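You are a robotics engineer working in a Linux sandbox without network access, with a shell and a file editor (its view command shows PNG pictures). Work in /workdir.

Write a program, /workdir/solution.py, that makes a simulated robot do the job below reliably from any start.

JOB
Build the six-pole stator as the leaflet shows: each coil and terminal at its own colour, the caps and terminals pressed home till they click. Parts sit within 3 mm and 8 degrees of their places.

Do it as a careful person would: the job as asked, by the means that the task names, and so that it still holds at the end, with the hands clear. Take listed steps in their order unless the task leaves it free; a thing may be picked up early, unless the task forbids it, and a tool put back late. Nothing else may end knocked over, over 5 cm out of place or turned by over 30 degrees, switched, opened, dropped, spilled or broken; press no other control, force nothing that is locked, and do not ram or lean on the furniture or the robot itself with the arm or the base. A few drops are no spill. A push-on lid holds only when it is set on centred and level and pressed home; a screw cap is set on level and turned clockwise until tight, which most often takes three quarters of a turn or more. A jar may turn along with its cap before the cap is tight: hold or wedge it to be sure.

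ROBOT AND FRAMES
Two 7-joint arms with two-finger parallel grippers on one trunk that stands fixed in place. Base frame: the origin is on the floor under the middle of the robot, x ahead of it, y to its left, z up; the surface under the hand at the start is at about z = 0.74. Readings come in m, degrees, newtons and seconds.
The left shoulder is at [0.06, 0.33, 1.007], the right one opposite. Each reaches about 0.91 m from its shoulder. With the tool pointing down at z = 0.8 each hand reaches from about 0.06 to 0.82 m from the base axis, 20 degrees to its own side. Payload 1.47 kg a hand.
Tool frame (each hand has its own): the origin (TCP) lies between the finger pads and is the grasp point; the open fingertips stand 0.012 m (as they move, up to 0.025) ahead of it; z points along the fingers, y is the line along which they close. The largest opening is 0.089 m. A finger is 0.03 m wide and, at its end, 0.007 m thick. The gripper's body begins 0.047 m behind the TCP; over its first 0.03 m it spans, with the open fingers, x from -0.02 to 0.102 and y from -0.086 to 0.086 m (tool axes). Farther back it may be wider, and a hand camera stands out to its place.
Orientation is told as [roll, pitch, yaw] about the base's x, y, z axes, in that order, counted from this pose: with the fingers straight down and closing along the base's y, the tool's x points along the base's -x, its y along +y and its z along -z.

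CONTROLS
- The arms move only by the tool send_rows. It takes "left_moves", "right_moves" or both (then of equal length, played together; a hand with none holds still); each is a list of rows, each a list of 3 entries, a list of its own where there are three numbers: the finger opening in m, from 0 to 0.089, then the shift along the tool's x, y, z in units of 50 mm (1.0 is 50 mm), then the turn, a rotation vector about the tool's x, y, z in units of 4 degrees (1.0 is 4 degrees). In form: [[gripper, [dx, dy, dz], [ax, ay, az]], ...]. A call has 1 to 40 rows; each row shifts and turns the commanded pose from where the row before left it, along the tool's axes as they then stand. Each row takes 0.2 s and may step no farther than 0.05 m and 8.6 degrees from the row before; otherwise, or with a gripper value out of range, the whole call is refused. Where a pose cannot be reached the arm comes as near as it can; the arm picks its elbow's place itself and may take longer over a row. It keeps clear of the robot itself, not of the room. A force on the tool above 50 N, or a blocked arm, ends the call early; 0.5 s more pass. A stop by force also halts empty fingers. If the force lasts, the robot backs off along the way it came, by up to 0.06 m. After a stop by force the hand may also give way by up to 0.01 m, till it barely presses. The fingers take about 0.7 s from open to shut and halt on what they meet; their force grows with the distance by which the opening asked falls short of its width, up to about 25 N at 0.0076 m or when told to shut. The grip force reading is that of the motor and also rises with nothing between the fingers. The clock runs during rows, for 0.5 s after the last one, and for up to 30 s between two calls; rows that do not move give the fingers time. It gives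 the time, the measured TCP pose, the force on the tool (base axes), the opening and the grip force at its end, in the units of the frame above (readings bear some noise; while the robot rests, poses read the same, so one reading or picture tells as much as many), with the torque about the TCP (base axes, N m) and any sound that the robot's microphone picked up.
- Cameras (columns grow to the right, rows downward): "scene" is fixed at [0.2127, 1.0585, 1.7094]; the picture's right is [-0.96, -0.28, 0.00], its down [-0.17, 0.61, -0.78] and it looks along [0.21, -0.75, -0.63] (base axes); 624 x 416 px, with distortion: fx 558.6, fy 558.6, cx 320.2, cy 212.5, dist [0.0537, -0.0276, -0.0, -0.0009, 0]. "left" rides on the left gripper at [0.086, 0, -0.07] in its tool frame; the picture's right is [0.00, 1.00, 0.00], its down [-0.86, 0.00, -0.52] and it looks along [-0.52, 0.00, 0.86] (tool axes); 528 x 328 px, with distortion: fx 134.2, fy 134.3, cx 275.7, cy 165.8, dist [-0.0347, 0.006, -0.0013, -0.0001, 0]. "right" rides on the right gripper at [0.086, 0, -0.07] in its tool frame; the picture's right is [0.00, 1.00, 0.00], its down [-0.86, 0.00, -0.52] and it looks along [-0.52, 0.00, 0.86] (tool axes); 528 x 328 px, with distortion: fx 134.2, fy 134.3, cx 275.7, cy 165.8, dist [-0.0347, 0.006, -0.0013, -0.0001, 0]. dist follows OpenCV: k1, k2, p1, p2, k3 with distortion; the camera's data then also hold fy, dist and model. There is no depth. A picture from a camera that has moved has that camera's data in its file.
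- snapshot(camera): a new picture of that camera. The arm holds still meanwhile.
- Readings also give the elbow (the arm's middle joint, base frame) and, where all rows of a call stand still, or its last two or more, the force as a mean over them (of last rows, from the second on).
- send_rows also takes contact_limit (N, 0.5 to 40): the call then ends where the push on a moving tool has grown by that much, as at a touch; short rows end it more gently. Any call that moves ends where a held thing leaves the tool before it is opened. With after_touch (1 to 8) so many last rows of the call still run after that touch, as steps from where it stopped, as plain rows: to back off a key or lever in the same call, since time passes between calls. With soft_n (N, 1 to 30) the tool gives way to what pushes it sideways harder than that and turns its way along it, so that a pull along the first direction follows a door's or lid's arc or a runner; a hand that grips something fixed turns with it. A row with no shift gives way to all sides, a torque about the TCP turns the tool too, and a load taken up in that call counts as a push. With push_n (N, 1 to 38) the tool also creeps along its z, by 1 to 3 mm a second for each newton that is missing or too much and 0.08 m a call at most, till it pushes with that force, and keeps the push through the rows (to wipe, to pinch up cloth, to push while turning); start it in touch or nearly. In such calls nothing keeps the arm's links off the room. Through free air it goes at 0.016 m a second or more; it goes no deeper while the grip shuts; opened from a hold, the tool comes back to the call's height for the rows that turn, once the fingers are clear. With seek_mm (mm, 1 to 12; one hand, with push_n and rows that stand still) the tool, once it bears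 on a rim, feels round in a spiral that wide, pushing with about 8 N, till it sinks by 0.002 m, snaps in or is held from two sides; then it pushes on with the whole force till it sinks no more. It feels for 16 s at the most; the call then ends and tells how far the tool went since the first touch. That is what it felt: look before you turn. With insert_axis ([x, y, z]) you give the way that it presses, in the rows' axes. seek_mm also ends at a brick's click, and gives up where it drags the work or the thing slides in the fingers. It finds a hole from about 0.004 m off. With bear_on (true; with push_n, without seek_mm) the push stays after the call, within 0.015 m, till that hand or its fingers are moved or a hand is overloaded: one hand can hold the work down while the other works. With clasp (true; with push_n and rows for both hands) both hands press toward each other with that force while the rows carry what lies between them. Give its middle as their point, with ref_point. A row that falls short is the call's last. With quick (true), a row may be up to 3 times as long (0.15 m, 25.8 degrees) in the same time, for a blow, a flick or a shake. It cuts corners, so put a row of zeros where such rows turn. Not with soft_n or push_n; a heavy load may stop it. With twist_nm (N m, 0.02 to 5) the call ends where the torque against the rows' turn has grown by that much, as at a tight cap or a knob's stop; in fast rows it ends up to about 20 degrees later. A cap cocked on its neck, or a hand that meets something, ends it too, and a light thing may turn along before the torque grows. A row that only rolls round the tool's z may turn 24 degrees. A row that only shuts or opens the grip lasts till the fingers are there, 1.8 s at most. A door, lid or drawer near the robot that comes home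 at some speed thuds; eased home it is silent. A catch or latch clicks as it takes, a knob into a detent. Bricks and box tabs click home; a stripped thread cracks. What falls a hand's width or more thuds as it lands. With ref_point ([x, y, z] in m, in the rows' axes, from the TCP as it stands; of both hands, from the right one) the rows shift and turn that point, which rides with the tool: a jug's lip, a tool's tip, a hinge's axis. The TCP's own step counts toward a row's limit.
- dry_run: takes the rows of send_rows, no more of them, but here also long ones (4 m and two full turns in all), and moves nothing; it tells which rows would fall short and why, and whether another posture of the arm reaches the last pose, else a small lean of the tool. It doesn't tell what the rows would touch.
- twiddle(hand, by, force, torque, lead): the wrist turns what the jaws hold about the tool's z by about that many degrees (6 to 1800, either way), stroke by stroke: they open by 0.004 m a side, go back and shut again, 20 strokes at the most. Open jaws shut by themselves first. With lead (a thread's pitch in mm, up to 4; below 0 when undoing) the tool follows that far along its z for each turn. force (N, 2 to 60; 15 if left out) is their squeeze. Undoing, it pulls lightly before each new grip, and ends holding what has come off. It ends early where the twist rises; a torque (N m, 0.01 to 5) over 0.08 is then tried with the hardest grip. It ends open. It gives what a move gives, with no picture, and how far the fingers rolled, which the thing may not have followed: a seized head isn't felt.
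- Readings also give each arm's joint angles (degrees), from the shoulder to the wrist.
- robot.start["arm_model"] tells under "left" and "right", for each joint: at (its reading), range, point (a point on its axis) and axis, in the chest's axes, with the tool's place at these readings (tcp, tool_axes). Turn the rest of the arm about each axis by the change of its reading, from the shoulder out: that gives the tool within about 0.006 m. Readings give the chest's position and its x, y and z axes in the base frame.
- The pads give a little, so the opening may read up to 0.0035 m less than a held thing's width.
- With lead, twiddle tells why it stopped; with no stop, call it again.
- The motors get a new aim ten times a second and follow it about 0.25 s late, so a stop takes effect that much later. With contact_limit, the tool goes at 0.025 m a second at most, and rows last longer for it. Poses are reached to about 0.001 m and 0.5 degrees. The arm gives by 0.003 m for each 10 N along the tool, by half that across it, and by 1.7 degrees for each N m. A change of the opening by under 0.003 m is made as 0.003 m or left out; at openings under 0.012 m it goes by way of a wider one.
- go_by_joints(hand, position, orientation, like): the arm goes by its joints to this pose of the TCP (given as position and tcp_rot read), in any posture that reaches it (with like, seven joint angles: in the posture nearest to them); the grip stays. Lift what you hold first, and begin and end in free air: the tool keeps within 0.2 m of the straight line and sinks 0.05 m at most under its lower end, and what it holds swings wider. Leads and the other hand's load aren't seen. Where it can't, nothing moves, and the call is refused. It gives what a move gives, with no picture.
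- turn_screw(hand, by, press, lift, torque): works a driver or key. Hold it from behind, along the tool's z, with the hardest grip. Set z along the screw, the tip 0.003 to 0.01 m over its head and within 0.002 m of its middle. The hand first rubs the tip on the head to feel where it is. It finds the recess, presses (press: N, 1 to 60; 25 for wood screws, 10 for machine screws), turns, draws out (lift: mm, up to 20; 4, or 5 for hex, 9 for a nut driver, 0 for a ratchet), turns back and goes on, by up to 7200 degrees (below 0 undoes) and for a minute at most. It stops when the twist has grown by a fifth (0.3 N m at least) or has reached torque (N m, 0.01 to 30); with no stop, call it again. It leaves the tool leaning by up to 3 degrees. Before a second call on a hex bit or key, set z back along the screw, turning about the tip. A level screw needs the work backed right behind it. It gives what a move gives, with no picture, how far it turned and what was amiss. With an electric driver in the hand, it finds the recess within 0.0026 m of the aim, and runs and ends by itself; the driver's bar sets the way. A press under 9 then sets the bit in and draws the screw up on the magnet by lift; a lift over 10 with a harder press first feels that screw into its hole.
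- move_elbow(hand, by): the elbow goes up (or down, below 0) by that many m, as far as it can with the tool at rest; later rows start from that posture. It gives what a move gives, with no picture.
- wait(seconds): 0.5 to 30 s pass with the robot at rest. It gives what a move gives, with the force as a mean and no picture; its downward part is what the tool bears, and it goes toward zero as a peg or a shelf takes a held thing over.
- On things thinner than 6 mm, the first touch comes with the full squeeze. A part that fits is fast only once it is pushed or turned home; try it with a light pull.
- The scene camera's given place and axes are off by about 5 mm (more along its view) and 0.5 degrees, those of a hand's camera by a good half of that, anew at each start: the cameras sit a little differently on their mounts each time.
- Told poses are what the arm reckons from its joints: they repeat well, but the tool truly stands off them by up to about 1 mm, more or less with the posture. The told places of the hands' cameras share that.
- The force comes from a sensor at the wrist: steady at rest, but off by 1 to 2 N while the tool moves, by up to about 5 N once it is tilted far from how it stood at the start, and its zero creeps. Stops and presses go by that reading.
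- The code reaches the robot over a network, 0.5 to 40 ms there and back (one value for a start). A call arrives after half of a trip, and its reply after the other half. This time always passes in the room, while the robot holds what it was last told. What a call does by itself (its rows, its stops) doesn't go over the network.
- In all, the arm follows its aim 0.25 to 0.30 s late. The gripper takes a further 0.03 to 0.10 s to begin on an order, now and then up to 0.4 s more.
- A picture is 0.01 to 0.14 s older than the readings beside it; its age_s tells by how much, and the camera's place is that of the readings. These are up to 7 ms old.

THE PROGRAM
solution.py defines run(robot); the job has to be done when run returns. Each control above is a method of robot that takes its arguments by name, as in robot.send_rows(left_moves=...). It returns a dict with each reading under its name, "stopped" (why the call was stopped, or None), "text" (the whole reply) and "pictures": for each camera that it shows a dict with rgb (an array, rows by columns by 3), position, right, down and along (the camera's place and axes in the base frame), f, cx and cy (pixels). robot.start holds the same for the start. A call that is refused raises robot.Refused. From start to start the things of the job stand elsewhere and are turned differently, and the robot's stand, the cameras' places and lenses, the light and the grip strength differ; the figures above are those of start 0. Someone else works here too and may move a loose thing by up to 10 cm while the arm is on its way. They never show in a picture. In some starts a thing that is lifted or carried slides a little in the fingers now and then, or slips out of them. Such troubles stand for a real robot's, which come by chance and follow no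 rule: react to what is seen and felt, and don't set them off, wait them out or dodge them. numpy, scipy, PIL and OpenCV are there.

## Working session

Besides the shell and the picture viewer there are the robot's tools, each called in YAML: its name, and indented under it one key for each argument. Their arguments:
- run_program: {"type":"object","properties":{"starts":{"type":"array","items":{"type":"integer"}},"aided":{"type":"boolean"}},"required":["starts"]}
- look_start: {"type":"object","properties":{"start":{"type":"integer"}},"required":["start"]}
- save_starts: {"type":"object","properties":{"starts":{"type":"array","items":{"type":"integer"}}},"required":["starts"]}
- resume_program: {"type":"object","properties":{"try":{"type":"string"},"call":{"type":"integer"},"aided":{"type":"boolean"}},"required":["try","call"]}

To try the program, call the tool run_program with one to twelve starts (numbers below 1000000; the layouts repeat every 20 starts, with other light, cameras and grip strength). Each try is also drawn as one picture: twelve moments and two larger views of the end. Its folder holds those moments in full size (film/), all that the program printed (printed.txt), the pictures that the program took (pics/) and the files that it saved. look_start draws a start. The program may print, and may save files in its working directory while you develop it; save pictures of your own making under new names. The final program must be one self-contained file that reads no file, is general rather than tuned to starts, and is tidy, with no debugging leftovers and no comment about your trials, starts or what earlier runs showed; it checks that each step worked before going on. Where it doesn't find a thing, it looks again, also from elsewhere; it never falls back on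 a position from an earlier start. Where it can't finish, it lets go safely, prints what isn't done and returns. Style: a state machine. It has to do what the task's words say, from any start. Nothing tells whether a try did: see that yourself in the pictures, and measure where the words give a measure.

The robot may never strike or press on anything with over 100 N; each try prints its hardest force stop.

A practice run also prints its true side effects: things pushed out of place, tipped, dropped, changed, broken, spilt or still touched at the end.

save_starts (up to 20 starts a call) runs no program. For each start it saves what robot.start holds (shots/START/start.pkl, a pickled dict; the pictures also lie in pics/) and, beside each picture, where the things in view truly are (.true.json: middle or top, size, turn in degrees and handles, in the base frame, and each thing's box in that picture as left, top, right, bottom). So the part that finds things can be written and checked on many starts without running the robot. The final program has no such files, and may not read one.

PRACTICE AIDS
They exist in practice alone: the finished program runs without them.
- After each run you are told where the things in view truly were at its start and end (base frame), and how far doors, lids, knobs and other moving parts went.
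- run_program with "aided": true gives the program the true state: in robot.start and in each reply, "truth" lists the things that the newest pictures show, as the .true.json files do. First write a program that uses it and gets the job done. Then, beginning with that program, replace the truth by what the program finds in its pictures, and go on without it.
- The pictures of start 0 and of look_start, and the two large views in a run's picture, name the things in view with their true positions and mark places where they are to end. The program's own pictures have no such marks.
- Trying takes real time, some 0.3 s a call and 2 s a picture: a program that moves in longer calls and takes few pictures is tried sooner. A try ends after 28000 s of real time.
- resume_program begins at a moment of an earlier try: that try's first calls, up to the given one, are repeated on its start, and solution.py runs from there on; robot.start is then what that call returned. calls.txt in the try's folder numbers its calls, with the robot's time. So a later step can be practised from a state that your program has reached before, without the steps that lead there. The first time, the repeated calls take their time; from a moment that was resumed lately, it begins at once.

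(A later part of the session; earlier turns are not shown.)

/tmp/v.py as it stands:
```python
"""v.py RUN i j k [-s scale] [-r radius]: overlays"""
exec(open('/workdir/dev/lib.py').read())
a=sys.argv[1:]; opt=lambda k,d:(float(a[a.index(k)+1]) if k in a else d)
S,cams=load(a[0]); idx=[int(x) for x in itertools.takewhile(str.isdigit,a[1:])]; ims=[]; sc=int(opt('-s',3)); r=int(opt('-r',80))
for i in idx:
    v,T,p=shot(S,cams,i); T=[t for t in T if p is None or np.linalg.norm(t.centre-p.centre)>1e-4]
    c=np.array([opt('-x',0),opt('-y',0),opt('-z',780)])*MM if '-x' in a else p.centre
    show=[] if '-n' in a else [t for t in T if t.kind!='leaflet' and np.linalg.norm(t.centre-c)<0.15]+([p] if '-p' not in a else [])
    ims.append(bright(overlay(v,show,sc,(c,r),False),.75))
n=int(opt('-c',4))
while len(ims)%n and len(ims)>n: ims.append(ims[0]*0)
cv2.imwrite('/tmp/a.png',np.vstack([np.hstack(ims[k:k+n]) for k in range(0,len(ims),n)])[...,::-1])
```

```bash
cd /workdir; cat dev/lg.py; grep -nE "STATE (put_back|dropped|let_be)" runs/030_start{201,196,193,199,192,195}/log.txt; awk '/STATE (choose|align|grasp|insert|put_back|check|search|dropped|rattle)|plan|held|base|peck|rattle|added|seen|check/' runs/030_start201/log.txt | grep -n "" | awk -F: '$1>0' | sed -n '/white cap\|cap  /,$p' | head -150 | cut -c1-190
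```

```text
"""lg.py RUN [from_regex] [n] [-a]: compact log"""
import sys,re
a=[x for x in sys.argv[1:] if x!='-a']; full='-a' in sys.argv
L=open(f'/workdir/runs/{a[0]}/log.txt').read().split('\n'); on=len(a)<2; n=int(a[2]) if len(a)>2 else 80; out=[]; shots=''
for l in L:
    if not on and re.search(a[1],l): on=True
    if not on: continue
    l=re.sub(r'np\.float\d+\(([^)]*)\)',r'\1',l); l=re.sub(r'array\(([^)]*)\)',r'\1',l); l=re.sub(r'(\.\d\d)\d+',r'\1',l); l=re.sub(r'stops so far.*','',l); l=re.sub(r'stopped in row (\d+) \(\w+ hand\): the ',r'STOP\1 ',l)
    if re.match(r'   [a-z]',l) and 'gone' not in l or l.startswith('    p'): continue
    m=re.match(r'   \[(\d+)\] shot (\d+)',l)
    if m: shots+=f'#{m[2]}@{m[1]} '; continue
    if not full and (re.match(r'   \[',l) and not re.search('heard|passed|left the|block',l) or re.match(r'STATE (grasp|carry|release|approach|check|choose|insert|align|press)',l)): continue
    l=re.sub(r'\s+',' ',l).replace('[ ','[').replace(',','').replace('force on the tool','').strip()
    out.append((shots+l)[:190]); shots=''
    if len(out)>=n: break
print('\n'.join(out))
runs/030_start201/log.txt:664:STATE dropped ('ring', 0)
runs/030_start201/log.txt:775:STATE dropped ('cap', 0)
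runs/030_start201/log.txt:853:STATE put_back ('cap', 0)
runs/030_start201/log.txt:1084:STATE put_back ('cap', -112)
runs/030_start196/log.txt:406:STATE dropped ('red coil', 210)
runs/030_start196/log.txt:464:STATE let_be ('red coil', None)
runs/030_start196/log.txt:1412:STATE put_back ('yellow terminal', 150)
runs/030_start193/log.txt:500:STATE dropped ('wedge', 120)
runs/030_start193/log.txt:759:STATE dropped ('wedge', 300)
runs/030_start193/log.txt:1118:STATE put_back ('red terminal', 210)
runs/030_start193/log.txt:1159:STATE dropped ('red terminal', None)
runs/030_start199/log.txt:1080:STATE put_back ('yellow terminal', 150)
runs/030_start192/log.txt:873:STATE let_be ('red terminal', 210)
runs/030_start195/log.txt:743:STATE let_be ('ring', 0)
19:    added cap                521.6  -358.2   0.1 yaw   37.7 tilt   0.0 0.68
20:    added cap                443.1  -391.3   0.1 yaw   -0.9 tilt   0.0 0.7
21:    added cap                390.1  -388.0   0.1 yaw    7.2 tilt   0.0 0.74
22:STATE choose None
23:  plan yellow coil        289.8    80.2   0.0 yaw   46.5 tilt   0.0 right Step(kind='coil', colour='yellow', angle=90) cost 0.0 pick [  -0.     0.  -133.5] goal [469.8  16.7 746. ] [ -0. 
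24:  seen yellow coil        290.6    79.1   0.0 yaw   46.5 tilt   0.0 0.6860795454545454 (np.float64(0.41520935470014275), np.float64(1874.5545226840602)) [1.4 0. ]
25:STATE grasp ('yellow coil', 90)
26:  held 0.6586345381526104 (np.float64(0.4114105667489285), np.float64(1501.7413672083642)) (array([ 0.5, -0.4,  0.4]), array([ 0.3, -0. ,  0.2]))
27:STATE align ('yellow coil', 90)
28:  base [ 0.3 -0.2 -0.1] housing            470.0   -30.6  -0.1 yaw   -0.1 tilt   0.0
29:STATE insert ('yellow coil', 90)
30:  peck (-0.4, 0.0) [ 0.1 -0.1  5.1]
31:STATE check ('yellow coil', 90)
32:  base [0. 0. 0.] housing            469.7   -30.4   0.0 yaw   -0.1 tilt   0.0
33:  check 0.524390243902439 (np.float64(0.27578254782825795), np.float64(708.8626424400005)) [ 0.  -0.1  0.1] [ 0.6  0.1 -0.2]
34:STATE choose ('yellow coil', 90)
35:  plan yellow coil        438.4   113.0   0.0 yaw -124.3 tilt   0.0 left Step(kind='coil', colour='yellow', angle=270) cost 0.7 pick [ 0.  -0.  55.7] goal [469.6 -77.7 746. ] [ 0.  -0.  8
36:  seen yellow coil        438.5   113.0   0.0 yaw -124.2 tilt   0.0 0.7977839335180056 (np.float64(0.5708601396904415), np.float64(1941.1106190239802)) [0.  0.1]
37:STATE grasp ('yellow coil', 270)
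38:  held 0.8414634146341463 (np.float64(0.6861177300807834), np.float64(1566.8565846314582)) (array([ 1.,  0., -1.]), array([0.5, 0.3, 0. ]))
39:STATE align ('yellow coil', 270)
40:  base [-0.1  1.2  0.2] housing            469.5   -29.2   0.2 yaw    0.0 tilt   0.0
41:STATE insert ('yellow coil', 270)
42:  peck (-0.4, 0.0) [ 0.4 -0.3 -0.1]
43:STATE check ('yellow coil', 270)
44:  base [-0.6  1.4  0.2] housing            469.1   -29.0   0.2 yaw    0.0 tilt   0.0
45:  check 0.6585365853658537 (np.float64(0.32743158654807814), np.float64(805.2185067078198)) [-0.1  0.   0.9] [0.2 0.6 0.7]
46:STATE choose ('yellow coil', 270)
47:  plan green coil         336.3   160.2  -0.0 yaw   13.0 tilt   0.0 left Step(kind='coil', colour='green', angle=150) cost 0.0 pick [   0.    0. -167.] goal [428.8  -6.8 746. ] [  0.    0
48:  seen green coil         336.3   160.0  -0.0 yaw   13.3 tilt   0.0 0.8301369863013699 (np.float64(0.45003412767057066), np.float64(1957.3237949996558)) [0.1 0.3]
49:STATE grasp ('green coil', 150)
50:  held 0.8663967611336032 (np.float64(0.45094945965099564), np.float64(1560.4728701791703)) (array([ 0.9,  0.2, -0.3]), array([-0.3,  0.1,  0. ]))
51:STATE align ('green coil', 150)
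52:  base [-0.3  1.2  0.2] housing            469.3   -29.3   0.2 yaw   -0.0 tilt   0.0
53:STATE insert ('green coil', 150)
54:  peck (-0.4, 0.0) [ 0.9 -0.6 -0.4]
55:STATE check ('green coil', 150)
56:  base [-0.2  1.3 -0. ] housing            469.5   -29.1  -0.0 yaw    0.0 tilt   0.0
57:  check 0.6666666666666666 (np.float64(0.3302897678437988), np.float64(777.7882146025519)) [ 0.  -0.2  0.4] [ 0.3  0.1 -0.9]
58:STATE choose ('green coil', 150)
59:  plan green coil         370.3   245.2   0.0 yaw  108.0 tilt   0.0 left Step(kind='coil', colour='green', angle=330) cost 0.0 pick [ -0.  -0. -72.] goal [510.5 -54.1 746. ] [ -0.   -0.  
60:  seen green coil         370.5   244.8  -0.0 yaw  107.9 tilt   0.0 0.7747252747252747 (np.float64(0.5972699267086493), np.float64(1938.2621906009322)) [0.5 0.2]
61:STATE grasp ('green coil', 330)
62:  held 0.8658536585365854 (np.float64(0.7219200291030247), np.float64(1545.5991703797622)) (array([ 0.4,  0.2, -0.8]), array([-0.4, -0.2, -0.1]))
63:STATE align ('green coil', 330)
64:  base [-0.6  1.   0.4] housing            469.1   -29.5   0.4 yaw    0.0 tilt   0.0
65:STATE insert ('green coil', 330)
66:  peck (-0.4, 0.0) [ 0.7  0.1 -0.2]
67:STATE check ('green coil', 330)
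68:  base [-0.3  1.2  0.4] housing            469.4   -29.3   0.4 yaw   -0.0 tilt   0.0
69:  check 0.625 (np.float64(0.3821974071290498), np.float64(793.7581676048267)) [-0.1  0.   0.3] [-0.2 -0.1 -0.6]
70:STATE choose ('green coil', 330)
71:  plan red coil           437.0   352.9  -0.0 yaw   52.7 tilt   0.0 left Step(kind='coil', colour='red', angle=30) cost 0.0 pick [   0.     0.  -127.3] goal [510.6  -6.9 746. ] [  -0.    
72:  seen red coil           437.3   352.6  -0.0 yaw   53.1 tilt   0.0 0.8508891928864569 (np.float64(0.48854339673180386), np.float64(1953.4485003590626)) [0.5 0.4]
73:STATE grasp ('red coil', 30)
74:  held 0.8455284552845529 (np.float64(0.4219932857414939), np.float64(1562.8465714287815)) (array([ 0.4,  0.3, -0.4]), array([-0.7,  0.3, -0.2]))
75:STATE align ('red coil', 30)
76:  base [-0.3  1.1  0.5] housing            469.3   -29.4   0.5 yaw    0.0 tilt   0.0
77:STATE insert ('red coil', 30)
78:  peck (-0.4, 0.0) [ 0.3 -0.3 -0.6]
79:STATE check ('red coil', 30)
80:  base [-0.4  1.1  0.4] housing            469.3   -29.3   0.4 yaw    0.1 tilt   0.0
81:  check 0.6895161290322581 (np.float64(0.4812063486543707), np.float64(790.0412354606295)) [-0.2  0.1  0.3] [-0.  -0.4 -0.1]
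82:STATE choose ('red coil', 30)
83:  plan red coil           299.1   356.6   0.0 yaw -150.5 tilt   0.0 left Step(kind='coil', colour='red', angle=210) cost 0.0 pick [-0.   0.  29.5] goal [428.7 -54.  746. ] [ 0.  -0.  29.9
84:  seen red coil           299.6   356.2   0.0 yaw -150.9 tilt   0.0 0.8166894664842681 (np.float64(0.6710538679099131), np.float64(1945.6211326689008)) [0.7 0.4]
85:STATE grasp ('red coil', 210)
86:  held 0.8436213991769548 (np.float64(0.8130920049097485), np.float64(1553.2255110015171)) (array([ 0. , -0. , -0.6]), array([ 0.7,  0.3, -0.8]))
87:STATE align ('red coil', 210)
88:  base [-0.2  1.4  0.2] housing            469.4   -29.0   0.2 yaw    0.0 tilt   0.0
89:STATE insert ('red coil', 210)
90:  peck (-0.4, 0.0) [ 0.4  0.6 35.7]
91:  peck (0.7, 0.0) [ 1.1 -0.1 -0.5]
92:STATE check ('red coil', 210)
93:  base [-0.2  1.3  0. ] housing            469.4   -29.2   0.0 yaw    0.0 tilt   0.0
94:  check 0.5390946502057613 (np.float64(0.48884516134135786), np.float64(762.589009586047)) [ 0.1 -0.1 -0.5] [ 0.3 -0.1 -0.7]
95:STATE choose ('red coil', 210)
96:  plan wedge              341.1    26.3   0.0 yaw   80.3 tilt   0.0 left Step(kind='wedge', colour='', angle=0) cost 0.0 pick [  0.    0.  -99.7] goal [522.8 -30.6 746. ] [ -0.   -0.  179
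97:  seen wedge              341.0    26.5   0.0 yaw   79.5 tilt   0.0 0.8747795414462081 (np.float64(0.8734921761780733), np.float64(938.07633777946)) [0.2 0.8]
98:STATE grasp ('wedge', 0)
99:  held 0.9060773480662984 (np.float64(0.7609464935459496), np.float64(635.5758828141666)) (array([-1. ,  0.4,  0.3]), array([-0.4, -0.2,  0.1]))
100:STATE align ('wedge', 0)
101:  base [-0.2  1.1  0.4] housing            469.4   -29.3   0.4 yaw   -0.0 tilt   0.0
102:STATE insert ('wedge', 0)
103:  peck (-0.4, 0.0) [ 0.7  0.2 12.6]
104:STATE check ('wedge', 0)
105:  base [-0.5  1.1  0.3] housing            469.2   -29.3   0.3 yaw   -0.0 tilt   0.0
106:  check 0.7686567164179104 (np.float64(0.8708104917057718), np.float64(217.23930582688462)) [0.1 0.  1. ] [-0.2  0.3  0.1]
107:STATE choose ('wedge', 0)
108:  plan wedge              494.4   155.2   0.0 yaw   26.9 tilt   0.0 left Step(kind='wedge', colour='', angle=60) cost 0.0 pick [  -0.     0.  -153.1] goal [496.3  15.5 746. ] [  -0.     
109:  seen wedge              493.7   154.5   0.0 yaw   27.8 tilt   0.0 0.6057529610829103 (np.float64(0.8771297668629467), np.float64(941.8555392720635)) [1.  0.9]
110:STATE grasp ('wedge', 60)
111:  held 0.43315508021390375 (np.float64(0.7374052674496041), np.float64(662.6542681102864)) (array([1.5, 0. , 0.3]), array([-0.1, -0.1, -0. ]))
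112:STATE align ('wedge', 60)
113:  base [-0.2  0.9  0.4] housing            469.4   -29.6   0.4 yaw    0.0 tilt   0.0
114:STATE insert ('wedge', 60)
115:  peck (-0.4, 0.0) [ 0.1 -0.3 12.7]
116:STATE check ('wedge', 60)
117:  base [-0.5  0.8  0.2] housing            469.2   -29.6   0.2 yaw    0.1 tilt   0.0
118:  check 0.7402597402597403 (np.float64(0.6814500142389021), np.float64(276.25428945423505)) [-0.   0.   1.8] [-0.   0.1  0.2]
119:STATE choose ('wedge', 60)
120:  plan wedge              287.9   -79.4  -0.0 yaw  -19.9 tilt   0.0 left Step(kind='wedge', colour='', angle=120) cost 0.0 pick [  0.   -0.  160.1] goal [443.2  15.6 746. ] [  0.    0.  
121:  seen wedge              288.4   -78.7  -0.0 yaw  -18.3 tilt   0.0 0.6288998357963875 (np.float64(0.924225701866303), np.float64(936.3946004090276)) [0.9 1.6]
122:STATE grasp ('wedge', 120)
123:  held 0.5243243243243243 (np.float64(0.8341589281273039), np.float64(649.4735342636134)) (array([ 1., -0.,  0.]), array([-0.1, -0.5,  0.5]))
124:STATE align ('wedge', 120)
125:  base [-0.2  1.1  0.1] housing            469.4   -29.4   0.1 yaw    0.0 tilt   0.0
126:STATE insert ('wedge', 120)
127:  peck (-0.4, 0.0) [ 0.4  0.3 13.7]
128:STATE check ('wedge', 120)
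129:  base [-0.4  1.   0. ] housing            469.3   -29.4   0.0 yaw   -0.0 tilt   0.0
130:  check 0.7777777777777778 (np.float64(0.8731150041321236), np.float64(226.26246478197484)) [ 0.1 -0.   2. ] [0.2 0.5 0.9]
131:STATE choose ('wedge', 120)
132:  plan wedge              621.1    87.6  -0.0 yaw -128.1 tilt   0.0 left Step(kind='wedge', colour='', angle=180) cost 0.0 pick [-0.  -0.  51.9] goal [416.6 -30.4 746. ] [ 0.   0.  -0.1]
133:  seen wedge              620.8    88.1  -0.0 yaw -125.6 tilt   0.0 0.7126436781609196 (np.float64(0.9345079925784926), np.float64(937.1385595122005)) [0.5 2.5]
134:STATE grasp ('wedge', 180)
135:  held 0.73224043715847 (np.float64(0.8115784250734392), np.float64(637.9272187979985)) (array([ 0.5, -0.3, -0.1]), array([ 0.3, -0.3, -0. ]))
136:STATE align ('wedge', 180)
137:  base [-0.2  1.3  0. ] housing            469.5   -29.1   0.0 yaw    0.1 tilt   0.0
138:STATE insert ('wedge', 180)
139:  peck (-0.4, 0.0) [-0.1  0.1 13.3]
140:STATE check ('wedge', 180)
141:  base [-0.3  1.2 -0.1] housing            469.4   -29.2  -0.1 yaw    0.1 tilt   0.0
142:  check 0.7284768211920529 (np.float64(0.8937196782806904), np.float64(262.81874991074835)) [0.1 0.1 0.7] [ 0.   0.6 -1. ]
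143:STATE choose ('wedge', 180)
144:  plan wedge              478.7   206.5  -0.0 yaw  135.4 tilt   0.0 left Step(kind='wedge', colour='', angle=240) cost 0.0 pick [ -0.   -0.  -44.6] goal [443.  -76.4 746. ] [ 0.  -0.  59
145:  seen wedge              478.9   205.6   0.0 yaw  136.6 tilt   0.0 0.7750410509031199 (np.float64(0.9398049707446032), np.float64(932.4171835336838)) [0.9 1.3]
146:STATE grasp ('wedge', 240)
147:  held 0.7814207650273224 (np.float64(0.9593528055796298), np.float64(624.9102694485946)) (array([-0.9,  0.4,  0.2]), array([-0.5, -0.6,  0.1]))
148:STATE align ('wedge', 240)
149:  base [-0.4  1.4  0.1] housing            469.3   -29.1   0.1 yaw   -0.0 tilt   0.0
150:STATE insert ('wedge', 240)
151:  peck (-0.4, 0.0) [ 0.8 -1.2 13.8]
152:STATE check ('wedge', 240)
153:  base [-0.   1.4  0. ] housing            469.6   -29.0   0.0 yaw   -0.1 tilt   0.0
154:  check 0.8866666666666667 (np.float64(0.7353402983788213), np.float64(255.8141649359317)) [0.1 0.  2. ] [0.1 0.4 1. ]
155:STATE choose ('wedge', 240)
156:  plan wedge              641.5   366.4  -0.0 yaw  111.4 tilt   0.0 left Step(kind='wedge', colour='', angle=300) cost 0.0 pick [ -0.   -0.  -68.6] goal [496.1 -76.5 746. ] [ -0.   -0.  
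157:  seen wedge              641.8   365.9  -0.0 yaw  112.1 tilt   0.0 0.8818342151675485 (np.float64(0.9339419205514701), np.float64(937.4387368137628)) [0.6 0.7]
158:STATE grasp ('wedge', 300)
159:  held 0.9329608938547486 (np.float64(0.7735403385747407), np.float64(633.893444567956)) (array([-0.3,  0. , -0.1]), array([-0.1, -0.7,  0.3]))
160:STATE align ('wedge', 300)
161:  base [-0.3  1.2  0.2] housing            469.4   -29.3   0.2 yaw    0.0 tilt   0.0
162:STATE insert ('wedge', 300)
163:  peck (-0.4, 0.0) [ 0.3 -0.7 13.7]
164:STATE check ('wedge', 300)
165:  base [-0.5  1.5  0. ] housing            469.2   -28.9   0.0 yaw   -0.0 tilt   0.0
166:  check 0.7605633802816901 (np.float64(0.8930126001855127), np.float64(268.61988979285695)) [ 0.1 -0.2  1.7] [ 0.5  0.4 -0.3]
167:STATE choose ('wedge', 300)
168:  plan ring               495.1  -229.4  -0.0 yaw  -10.2 tilt   0.0 right Step(kind='ring', colour='', angle=0) cost 0.7 pick [  0.   -0.  135.8] goal [469.7 -30.5 815. ] [ -0.   -0.  14
```

```bash
cd /workdir; python3 dev/lg.py 030_start201 "STATE dropped \('cap'" 75
```

```text
STATE dropped ('cap' 0)
STATE search ('cap' 0)
#94@418 #95@421 #96@424 #97@427 found cap 516.0 -222.4 0.0 yaw -15.8 tilt 0.0 0.94
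refined [(1.47 0.51) (1.45 0.49) (1.25 0.57) (1.52 0.65) (1.51 0.65) (1.37 0.49) (1.48 0.61) (1.48 0.62) (1.37 0.55) (1.39 0.56) (1.5 0.64)]
added cap 510.7 -220.8 7.5 yaw 165.2 tilt 90.0 0.65
missing [] [248. -620. 936. 556.] [([3.  -4.2 -0.2] [-0.9 1.8 0.1]) ([1.3 -0.4 -2.1] [-1.3 1.  0.3])]
plan cap 443.1 -391.3 0.1 yaw -0.9 tilt 0.0 right Step(kind='cap' colour='' angle=0) cost 0.5 pick [-0. 0. 119.1] goal [545.7 -30.6 824. ] [-0. 0. -150.1]
#98@429 #99@431 refined [(1.65 0.67)]
seen cap 442.8 -391.6 0.0 yaw 0.7 tilt 0.0 0.66 (0.95 281.30) [0.4 1.5]
#100@436 held 0.41 (0.24 224.81) ([0.4 0.  0.6] [-0. -0. -0.])
#101@441 base [-0.3 -0.4 0.5] housing 469.3 -30.8 0.5 yaw -0.1 tilt 0.0
peck (-0.4 0.0) [0.3 -0.3 -2.4]
STATE rattle ('cap' 0)
rattle [0.4 5.1 0. ]
STATE put_back ('cap' 0)
STATE set_down ('cap' None)
plan cap 442.6 -391.7 0.0 yaw -0.9 tilt 0.0 right Step(kind='cap' colour='' angle=112) cost 0.5 pick [0. 0. 119.1] goal [441.3 40.1 824. ] [-0. -0. 171.9]
#102@456 #103@458 refined [(1.63 0.65)]
seen cap 441.9 -392.5 0.0 yaw -4.8 tilt 0.0 0.65 (0.94 279.17) [1. 3.9]
#104@464 held 0.68 (0.35 221.84) ([-0.5 -0.1 0.1] [-0. 0. 0.])
#105@469 base [0. -0.4 0.3] housing 469.7 -30.8 0.3 yaw 0.0 tilt 0.0
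peck (-0.4 0.0) [0.3 0.4 0. ]
STATE rattle ('cap' 112)
rattle [-0.2 0.2 -0.7]
#106@480 base [0.2 -0.3 -0. ] housing 469.9 -30.8 -0.0 yaw 0.0 tilt 0.0
check 0.75 (0.73 153.01) [0.2 -0.1 1.9] [-0. 0.2 -0. ]
[484] send r t929 n5 [442.2 40.3 862.8] [-0.4 0.1 -180.0] F [-3.1 -4.2 11.2] w 0.0 heard: snap
press 12 [0.8 0.6 -1. ] 1
STATE note_seated ('cap' 112)
plan cap 390.1 -388.0 0.1 yaw 7.2 tilt 0.0 right Step(kind='cap' colour='' angle=0) cost 0.5 pick [0. -0. -142.8] goal [545.7 -30.6 824. ] [-0. 0. -150.1]
#107@489 #108@491 refined [(1.57 0.75)]
seen cap 390.2 -388.4 0.1 yaw 6.6 tilt 0.0 0.74 (0.79 281.66) [0.4 0.5]
#109@497 held 0.58 (-0.17 225.40) ([0.8 -0.6 0.7] [0. -0. -0.])
#110@502 base [-0.3 -0.5 0.4] housing 469.4 -30.9 0.4 yaw -0.1 tilt 0.0
peck (-0.4 0.0) [0.2 0.6 0.1]
STATE rattle ('cap' 0)
rattle [-0.1 0.2 -0.4]
#111@512 base [0.1 0.2 0.2] housing 469.7 -30.3 0.2 yaw -0.1 tilt 0.0
check 0.67 (0.80 151.66) [0.4 -0. 1.5] [0. 0.1 -0. ]
[516] send r t979 n5 [545.9 -29.7 862.9] [-0.3 -0.1 -149.9] F [-3.4 -3.3 11.0] w 0.0 heard: snap
press 12 [0.2 0.7 -1.1] 1
STATE note_seated ('cap' 0)
plan cap 510.7 -220.8 7.5 yaw 165.2 tilt 90.0 right Step(kind='cap' colour='' angle=-112) cost 6.3 pick [-0. 45. -14.8] goal [441.1 -100.9 824. ] [0. -45. 97.9]
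#112@522 #113@524 refined [(1.55 0.65) (1.45 0.46) (1.2 0.52) (1.54 0.63) (1.24 0.34) (1.45 0.52) (1.48 0.6) (1.53 0.65) (1.39 0.52) (1.45 0.57) (1.52 0.61)]
seen cap 510.6 -220.8 7.5 yaw 166.4 tilt 90.0 0.64 (0.95 245.77) [0.1 1.2]
#114@530 held 0.52 (-0.03 149.48) ([1.1 -1.4 0.2] [0. -0. -0.])
#115@535 base [0.4 -0.5 -0.1] housing 470.0 -30.9 -0.1 yaw -0.3 tilt 0.0
peck (-0.4 0.0) [-0.3 -0. 7.9]
peck (0.7 0.0) [0.1 -0.1 7.8]
peck (-1.5 0.0) [-0. 1. 7.9]
peck (-0.4 -0.8) [0.3 -0.5 7.9]
peck (-0.4 0.8) [0.1 -0.6 7.8]
peck (0.7 -0.8) [0.5 -0.3 7.8]
peck (0.7 0.8) [0.2 -0.6 7.7]
peck (-1.5 -0.8) [1.2 -0.3 7.8]
peck (-1.5 0.8) [0.2 -0.5 8. ]
peck (1.8 0.0) [0.1 -0.1 7.8]
peck (-2.6 0.0) [0.2 -0.2 8.1]
peck (1.8 -0.8) [0.3 -0.5 8. ]
peck (1.8 0.8) [-0.1 0.6 8.1]
peck (-2.6 -0.8) [0. 0.1 7.9]
peck (-2.6 0.8) [0. -0.9 7.8]
peck (-0.4 -1.6) [0.1 -0.9 7.8]
peck (-0.4 1.6) [-0.1 -0.2 7.8]
peck (0.7 -1.6) [-0.2 -0.2 7.7]
peck (0.7 1.6) [0.3 -0.6 7.7]
STATE put_back ('cap' -112)
STATE set_down ('cap' None)
plan cap 509.7 -220.3 7.5 yaw 166.4 tilt 90.0 right Step(kind='cap' colour='' angle=-112) cost 6.9 pick [0. 45. -13.6] goal [441.1 -100.9 824. ] [-0. -45. 127.9]
#116@612 #117@614 refined [(1.59 0.63) (1.34 0.35) (1.18 0.51) (1.58 0.62) (1.57 0.61) (1.61 0.65) (1.55 0.68) (1.5 0.62) (1.65 0.69) (1.6 0.64) (1.6 0.64)]
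seen cap 518.4 -215.0 7.5 yaw 73.2 tilt 90.0 0.69 (0.96 230.61) [10.2 93.2]
plan cap 518.4 -215.0 7.5 yaw 73.2 tilt 90.0 right Step(kind='cap' colour='' angle=-112) cost 5.6 pick [0. 60. -106.8] goal [441.1 -100.9 824. ] [0. -30. 7.9]
#118@618 #119@620 refined [(1.26 0.46) (1.31 0.39) (1.19 0.55) (1.38 0.47) (1.31 0.56) (1.34 0.59) (1.37 0.47) (1.64 0.68) (1.14 0.35) (1.28 0.47) (1.55 0.59)]
seen cap 523.2 -224.5 7.5 yaw -14.0 tilt 90.0 0.67 (0.96 233.08) [10.6 87.2]
plan cap 523.2 -224.5 7.5 yaw -14.0 tilt 90.0 right Step(kind='cap' colour='' angle=-112) cost 5.6 pick [-0. 60. 166.] goal [441.1 -100.9 824. ] [0. -30. 7.9]
```

```bash
cd /workdir; python3 dev/lg.py 030_start201 "seen cap +523.2" 14; python3 /tmp/v.py 030_start201 94 95 96 97 112 113 114 115 116 117 118 119 -r 45 -s 3 -c 4
```

```text
seen cap 523.2 -224.5 7.5 yaw -14.0 tilt 90.0 0.67 (0.96 233.08) [10.6 87.2]
plan cap 523.2 -224.5 7.5 yaw -14.0 tilt 90.0 right Step(kind='cap' colour='' angle=-112) cost 5.6 pick [-0. 60. 166.] goal [441.1 -100.9 824. ] [0. -30. 7.9]
#120@626 #121@628 refined [(1.57 0.61) (1.58 0.59) (1.36 0.67) (1.57 0.77) (1.28 0.47) (1.49 0.53) (1.6 0.64) (1.57 0.61) (1.35 0.44) (1.48 0.53) (1.58 0.77)]
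seen cap 522.5 -224.6 7.5 yaw -17.2 tilt 90.0 0.63 (0.96 267.42) [0.7 3.2]
#122@634 held 0.48 (-0.23 181.29) ([0.7 -0.  0.7] [0.1 0.  -0. ])
#123@639 base [0.2 0.2 0.1] housing 469.8 -30.3 0.1 yaw -0.1 tilt 0.0
peck (-0.4 0.0) [-0. 0.5 1.4]
STATE rattle ('cap' -112)
rattle [0.1 0.5 -0.2]
#124@650 base [-0.2 0.3 0.1] housing 469.5 -30.2 0.1 yaw -0.1 tilt 0.0
check 0.71 (0.63 161.51) [-0.1 -0.1 1.3] [0.1 -0.2 -0. ]
[655] send r t1193 n5 [441.1 -100.3 862.8] [0.1 0.3 0.3] F [-4.6 -3.3 11.5] w 0.0 heard: snap
press 12 [0.2 0.3 -1.1] 1
STATE note_seated ('cap' -112)
```

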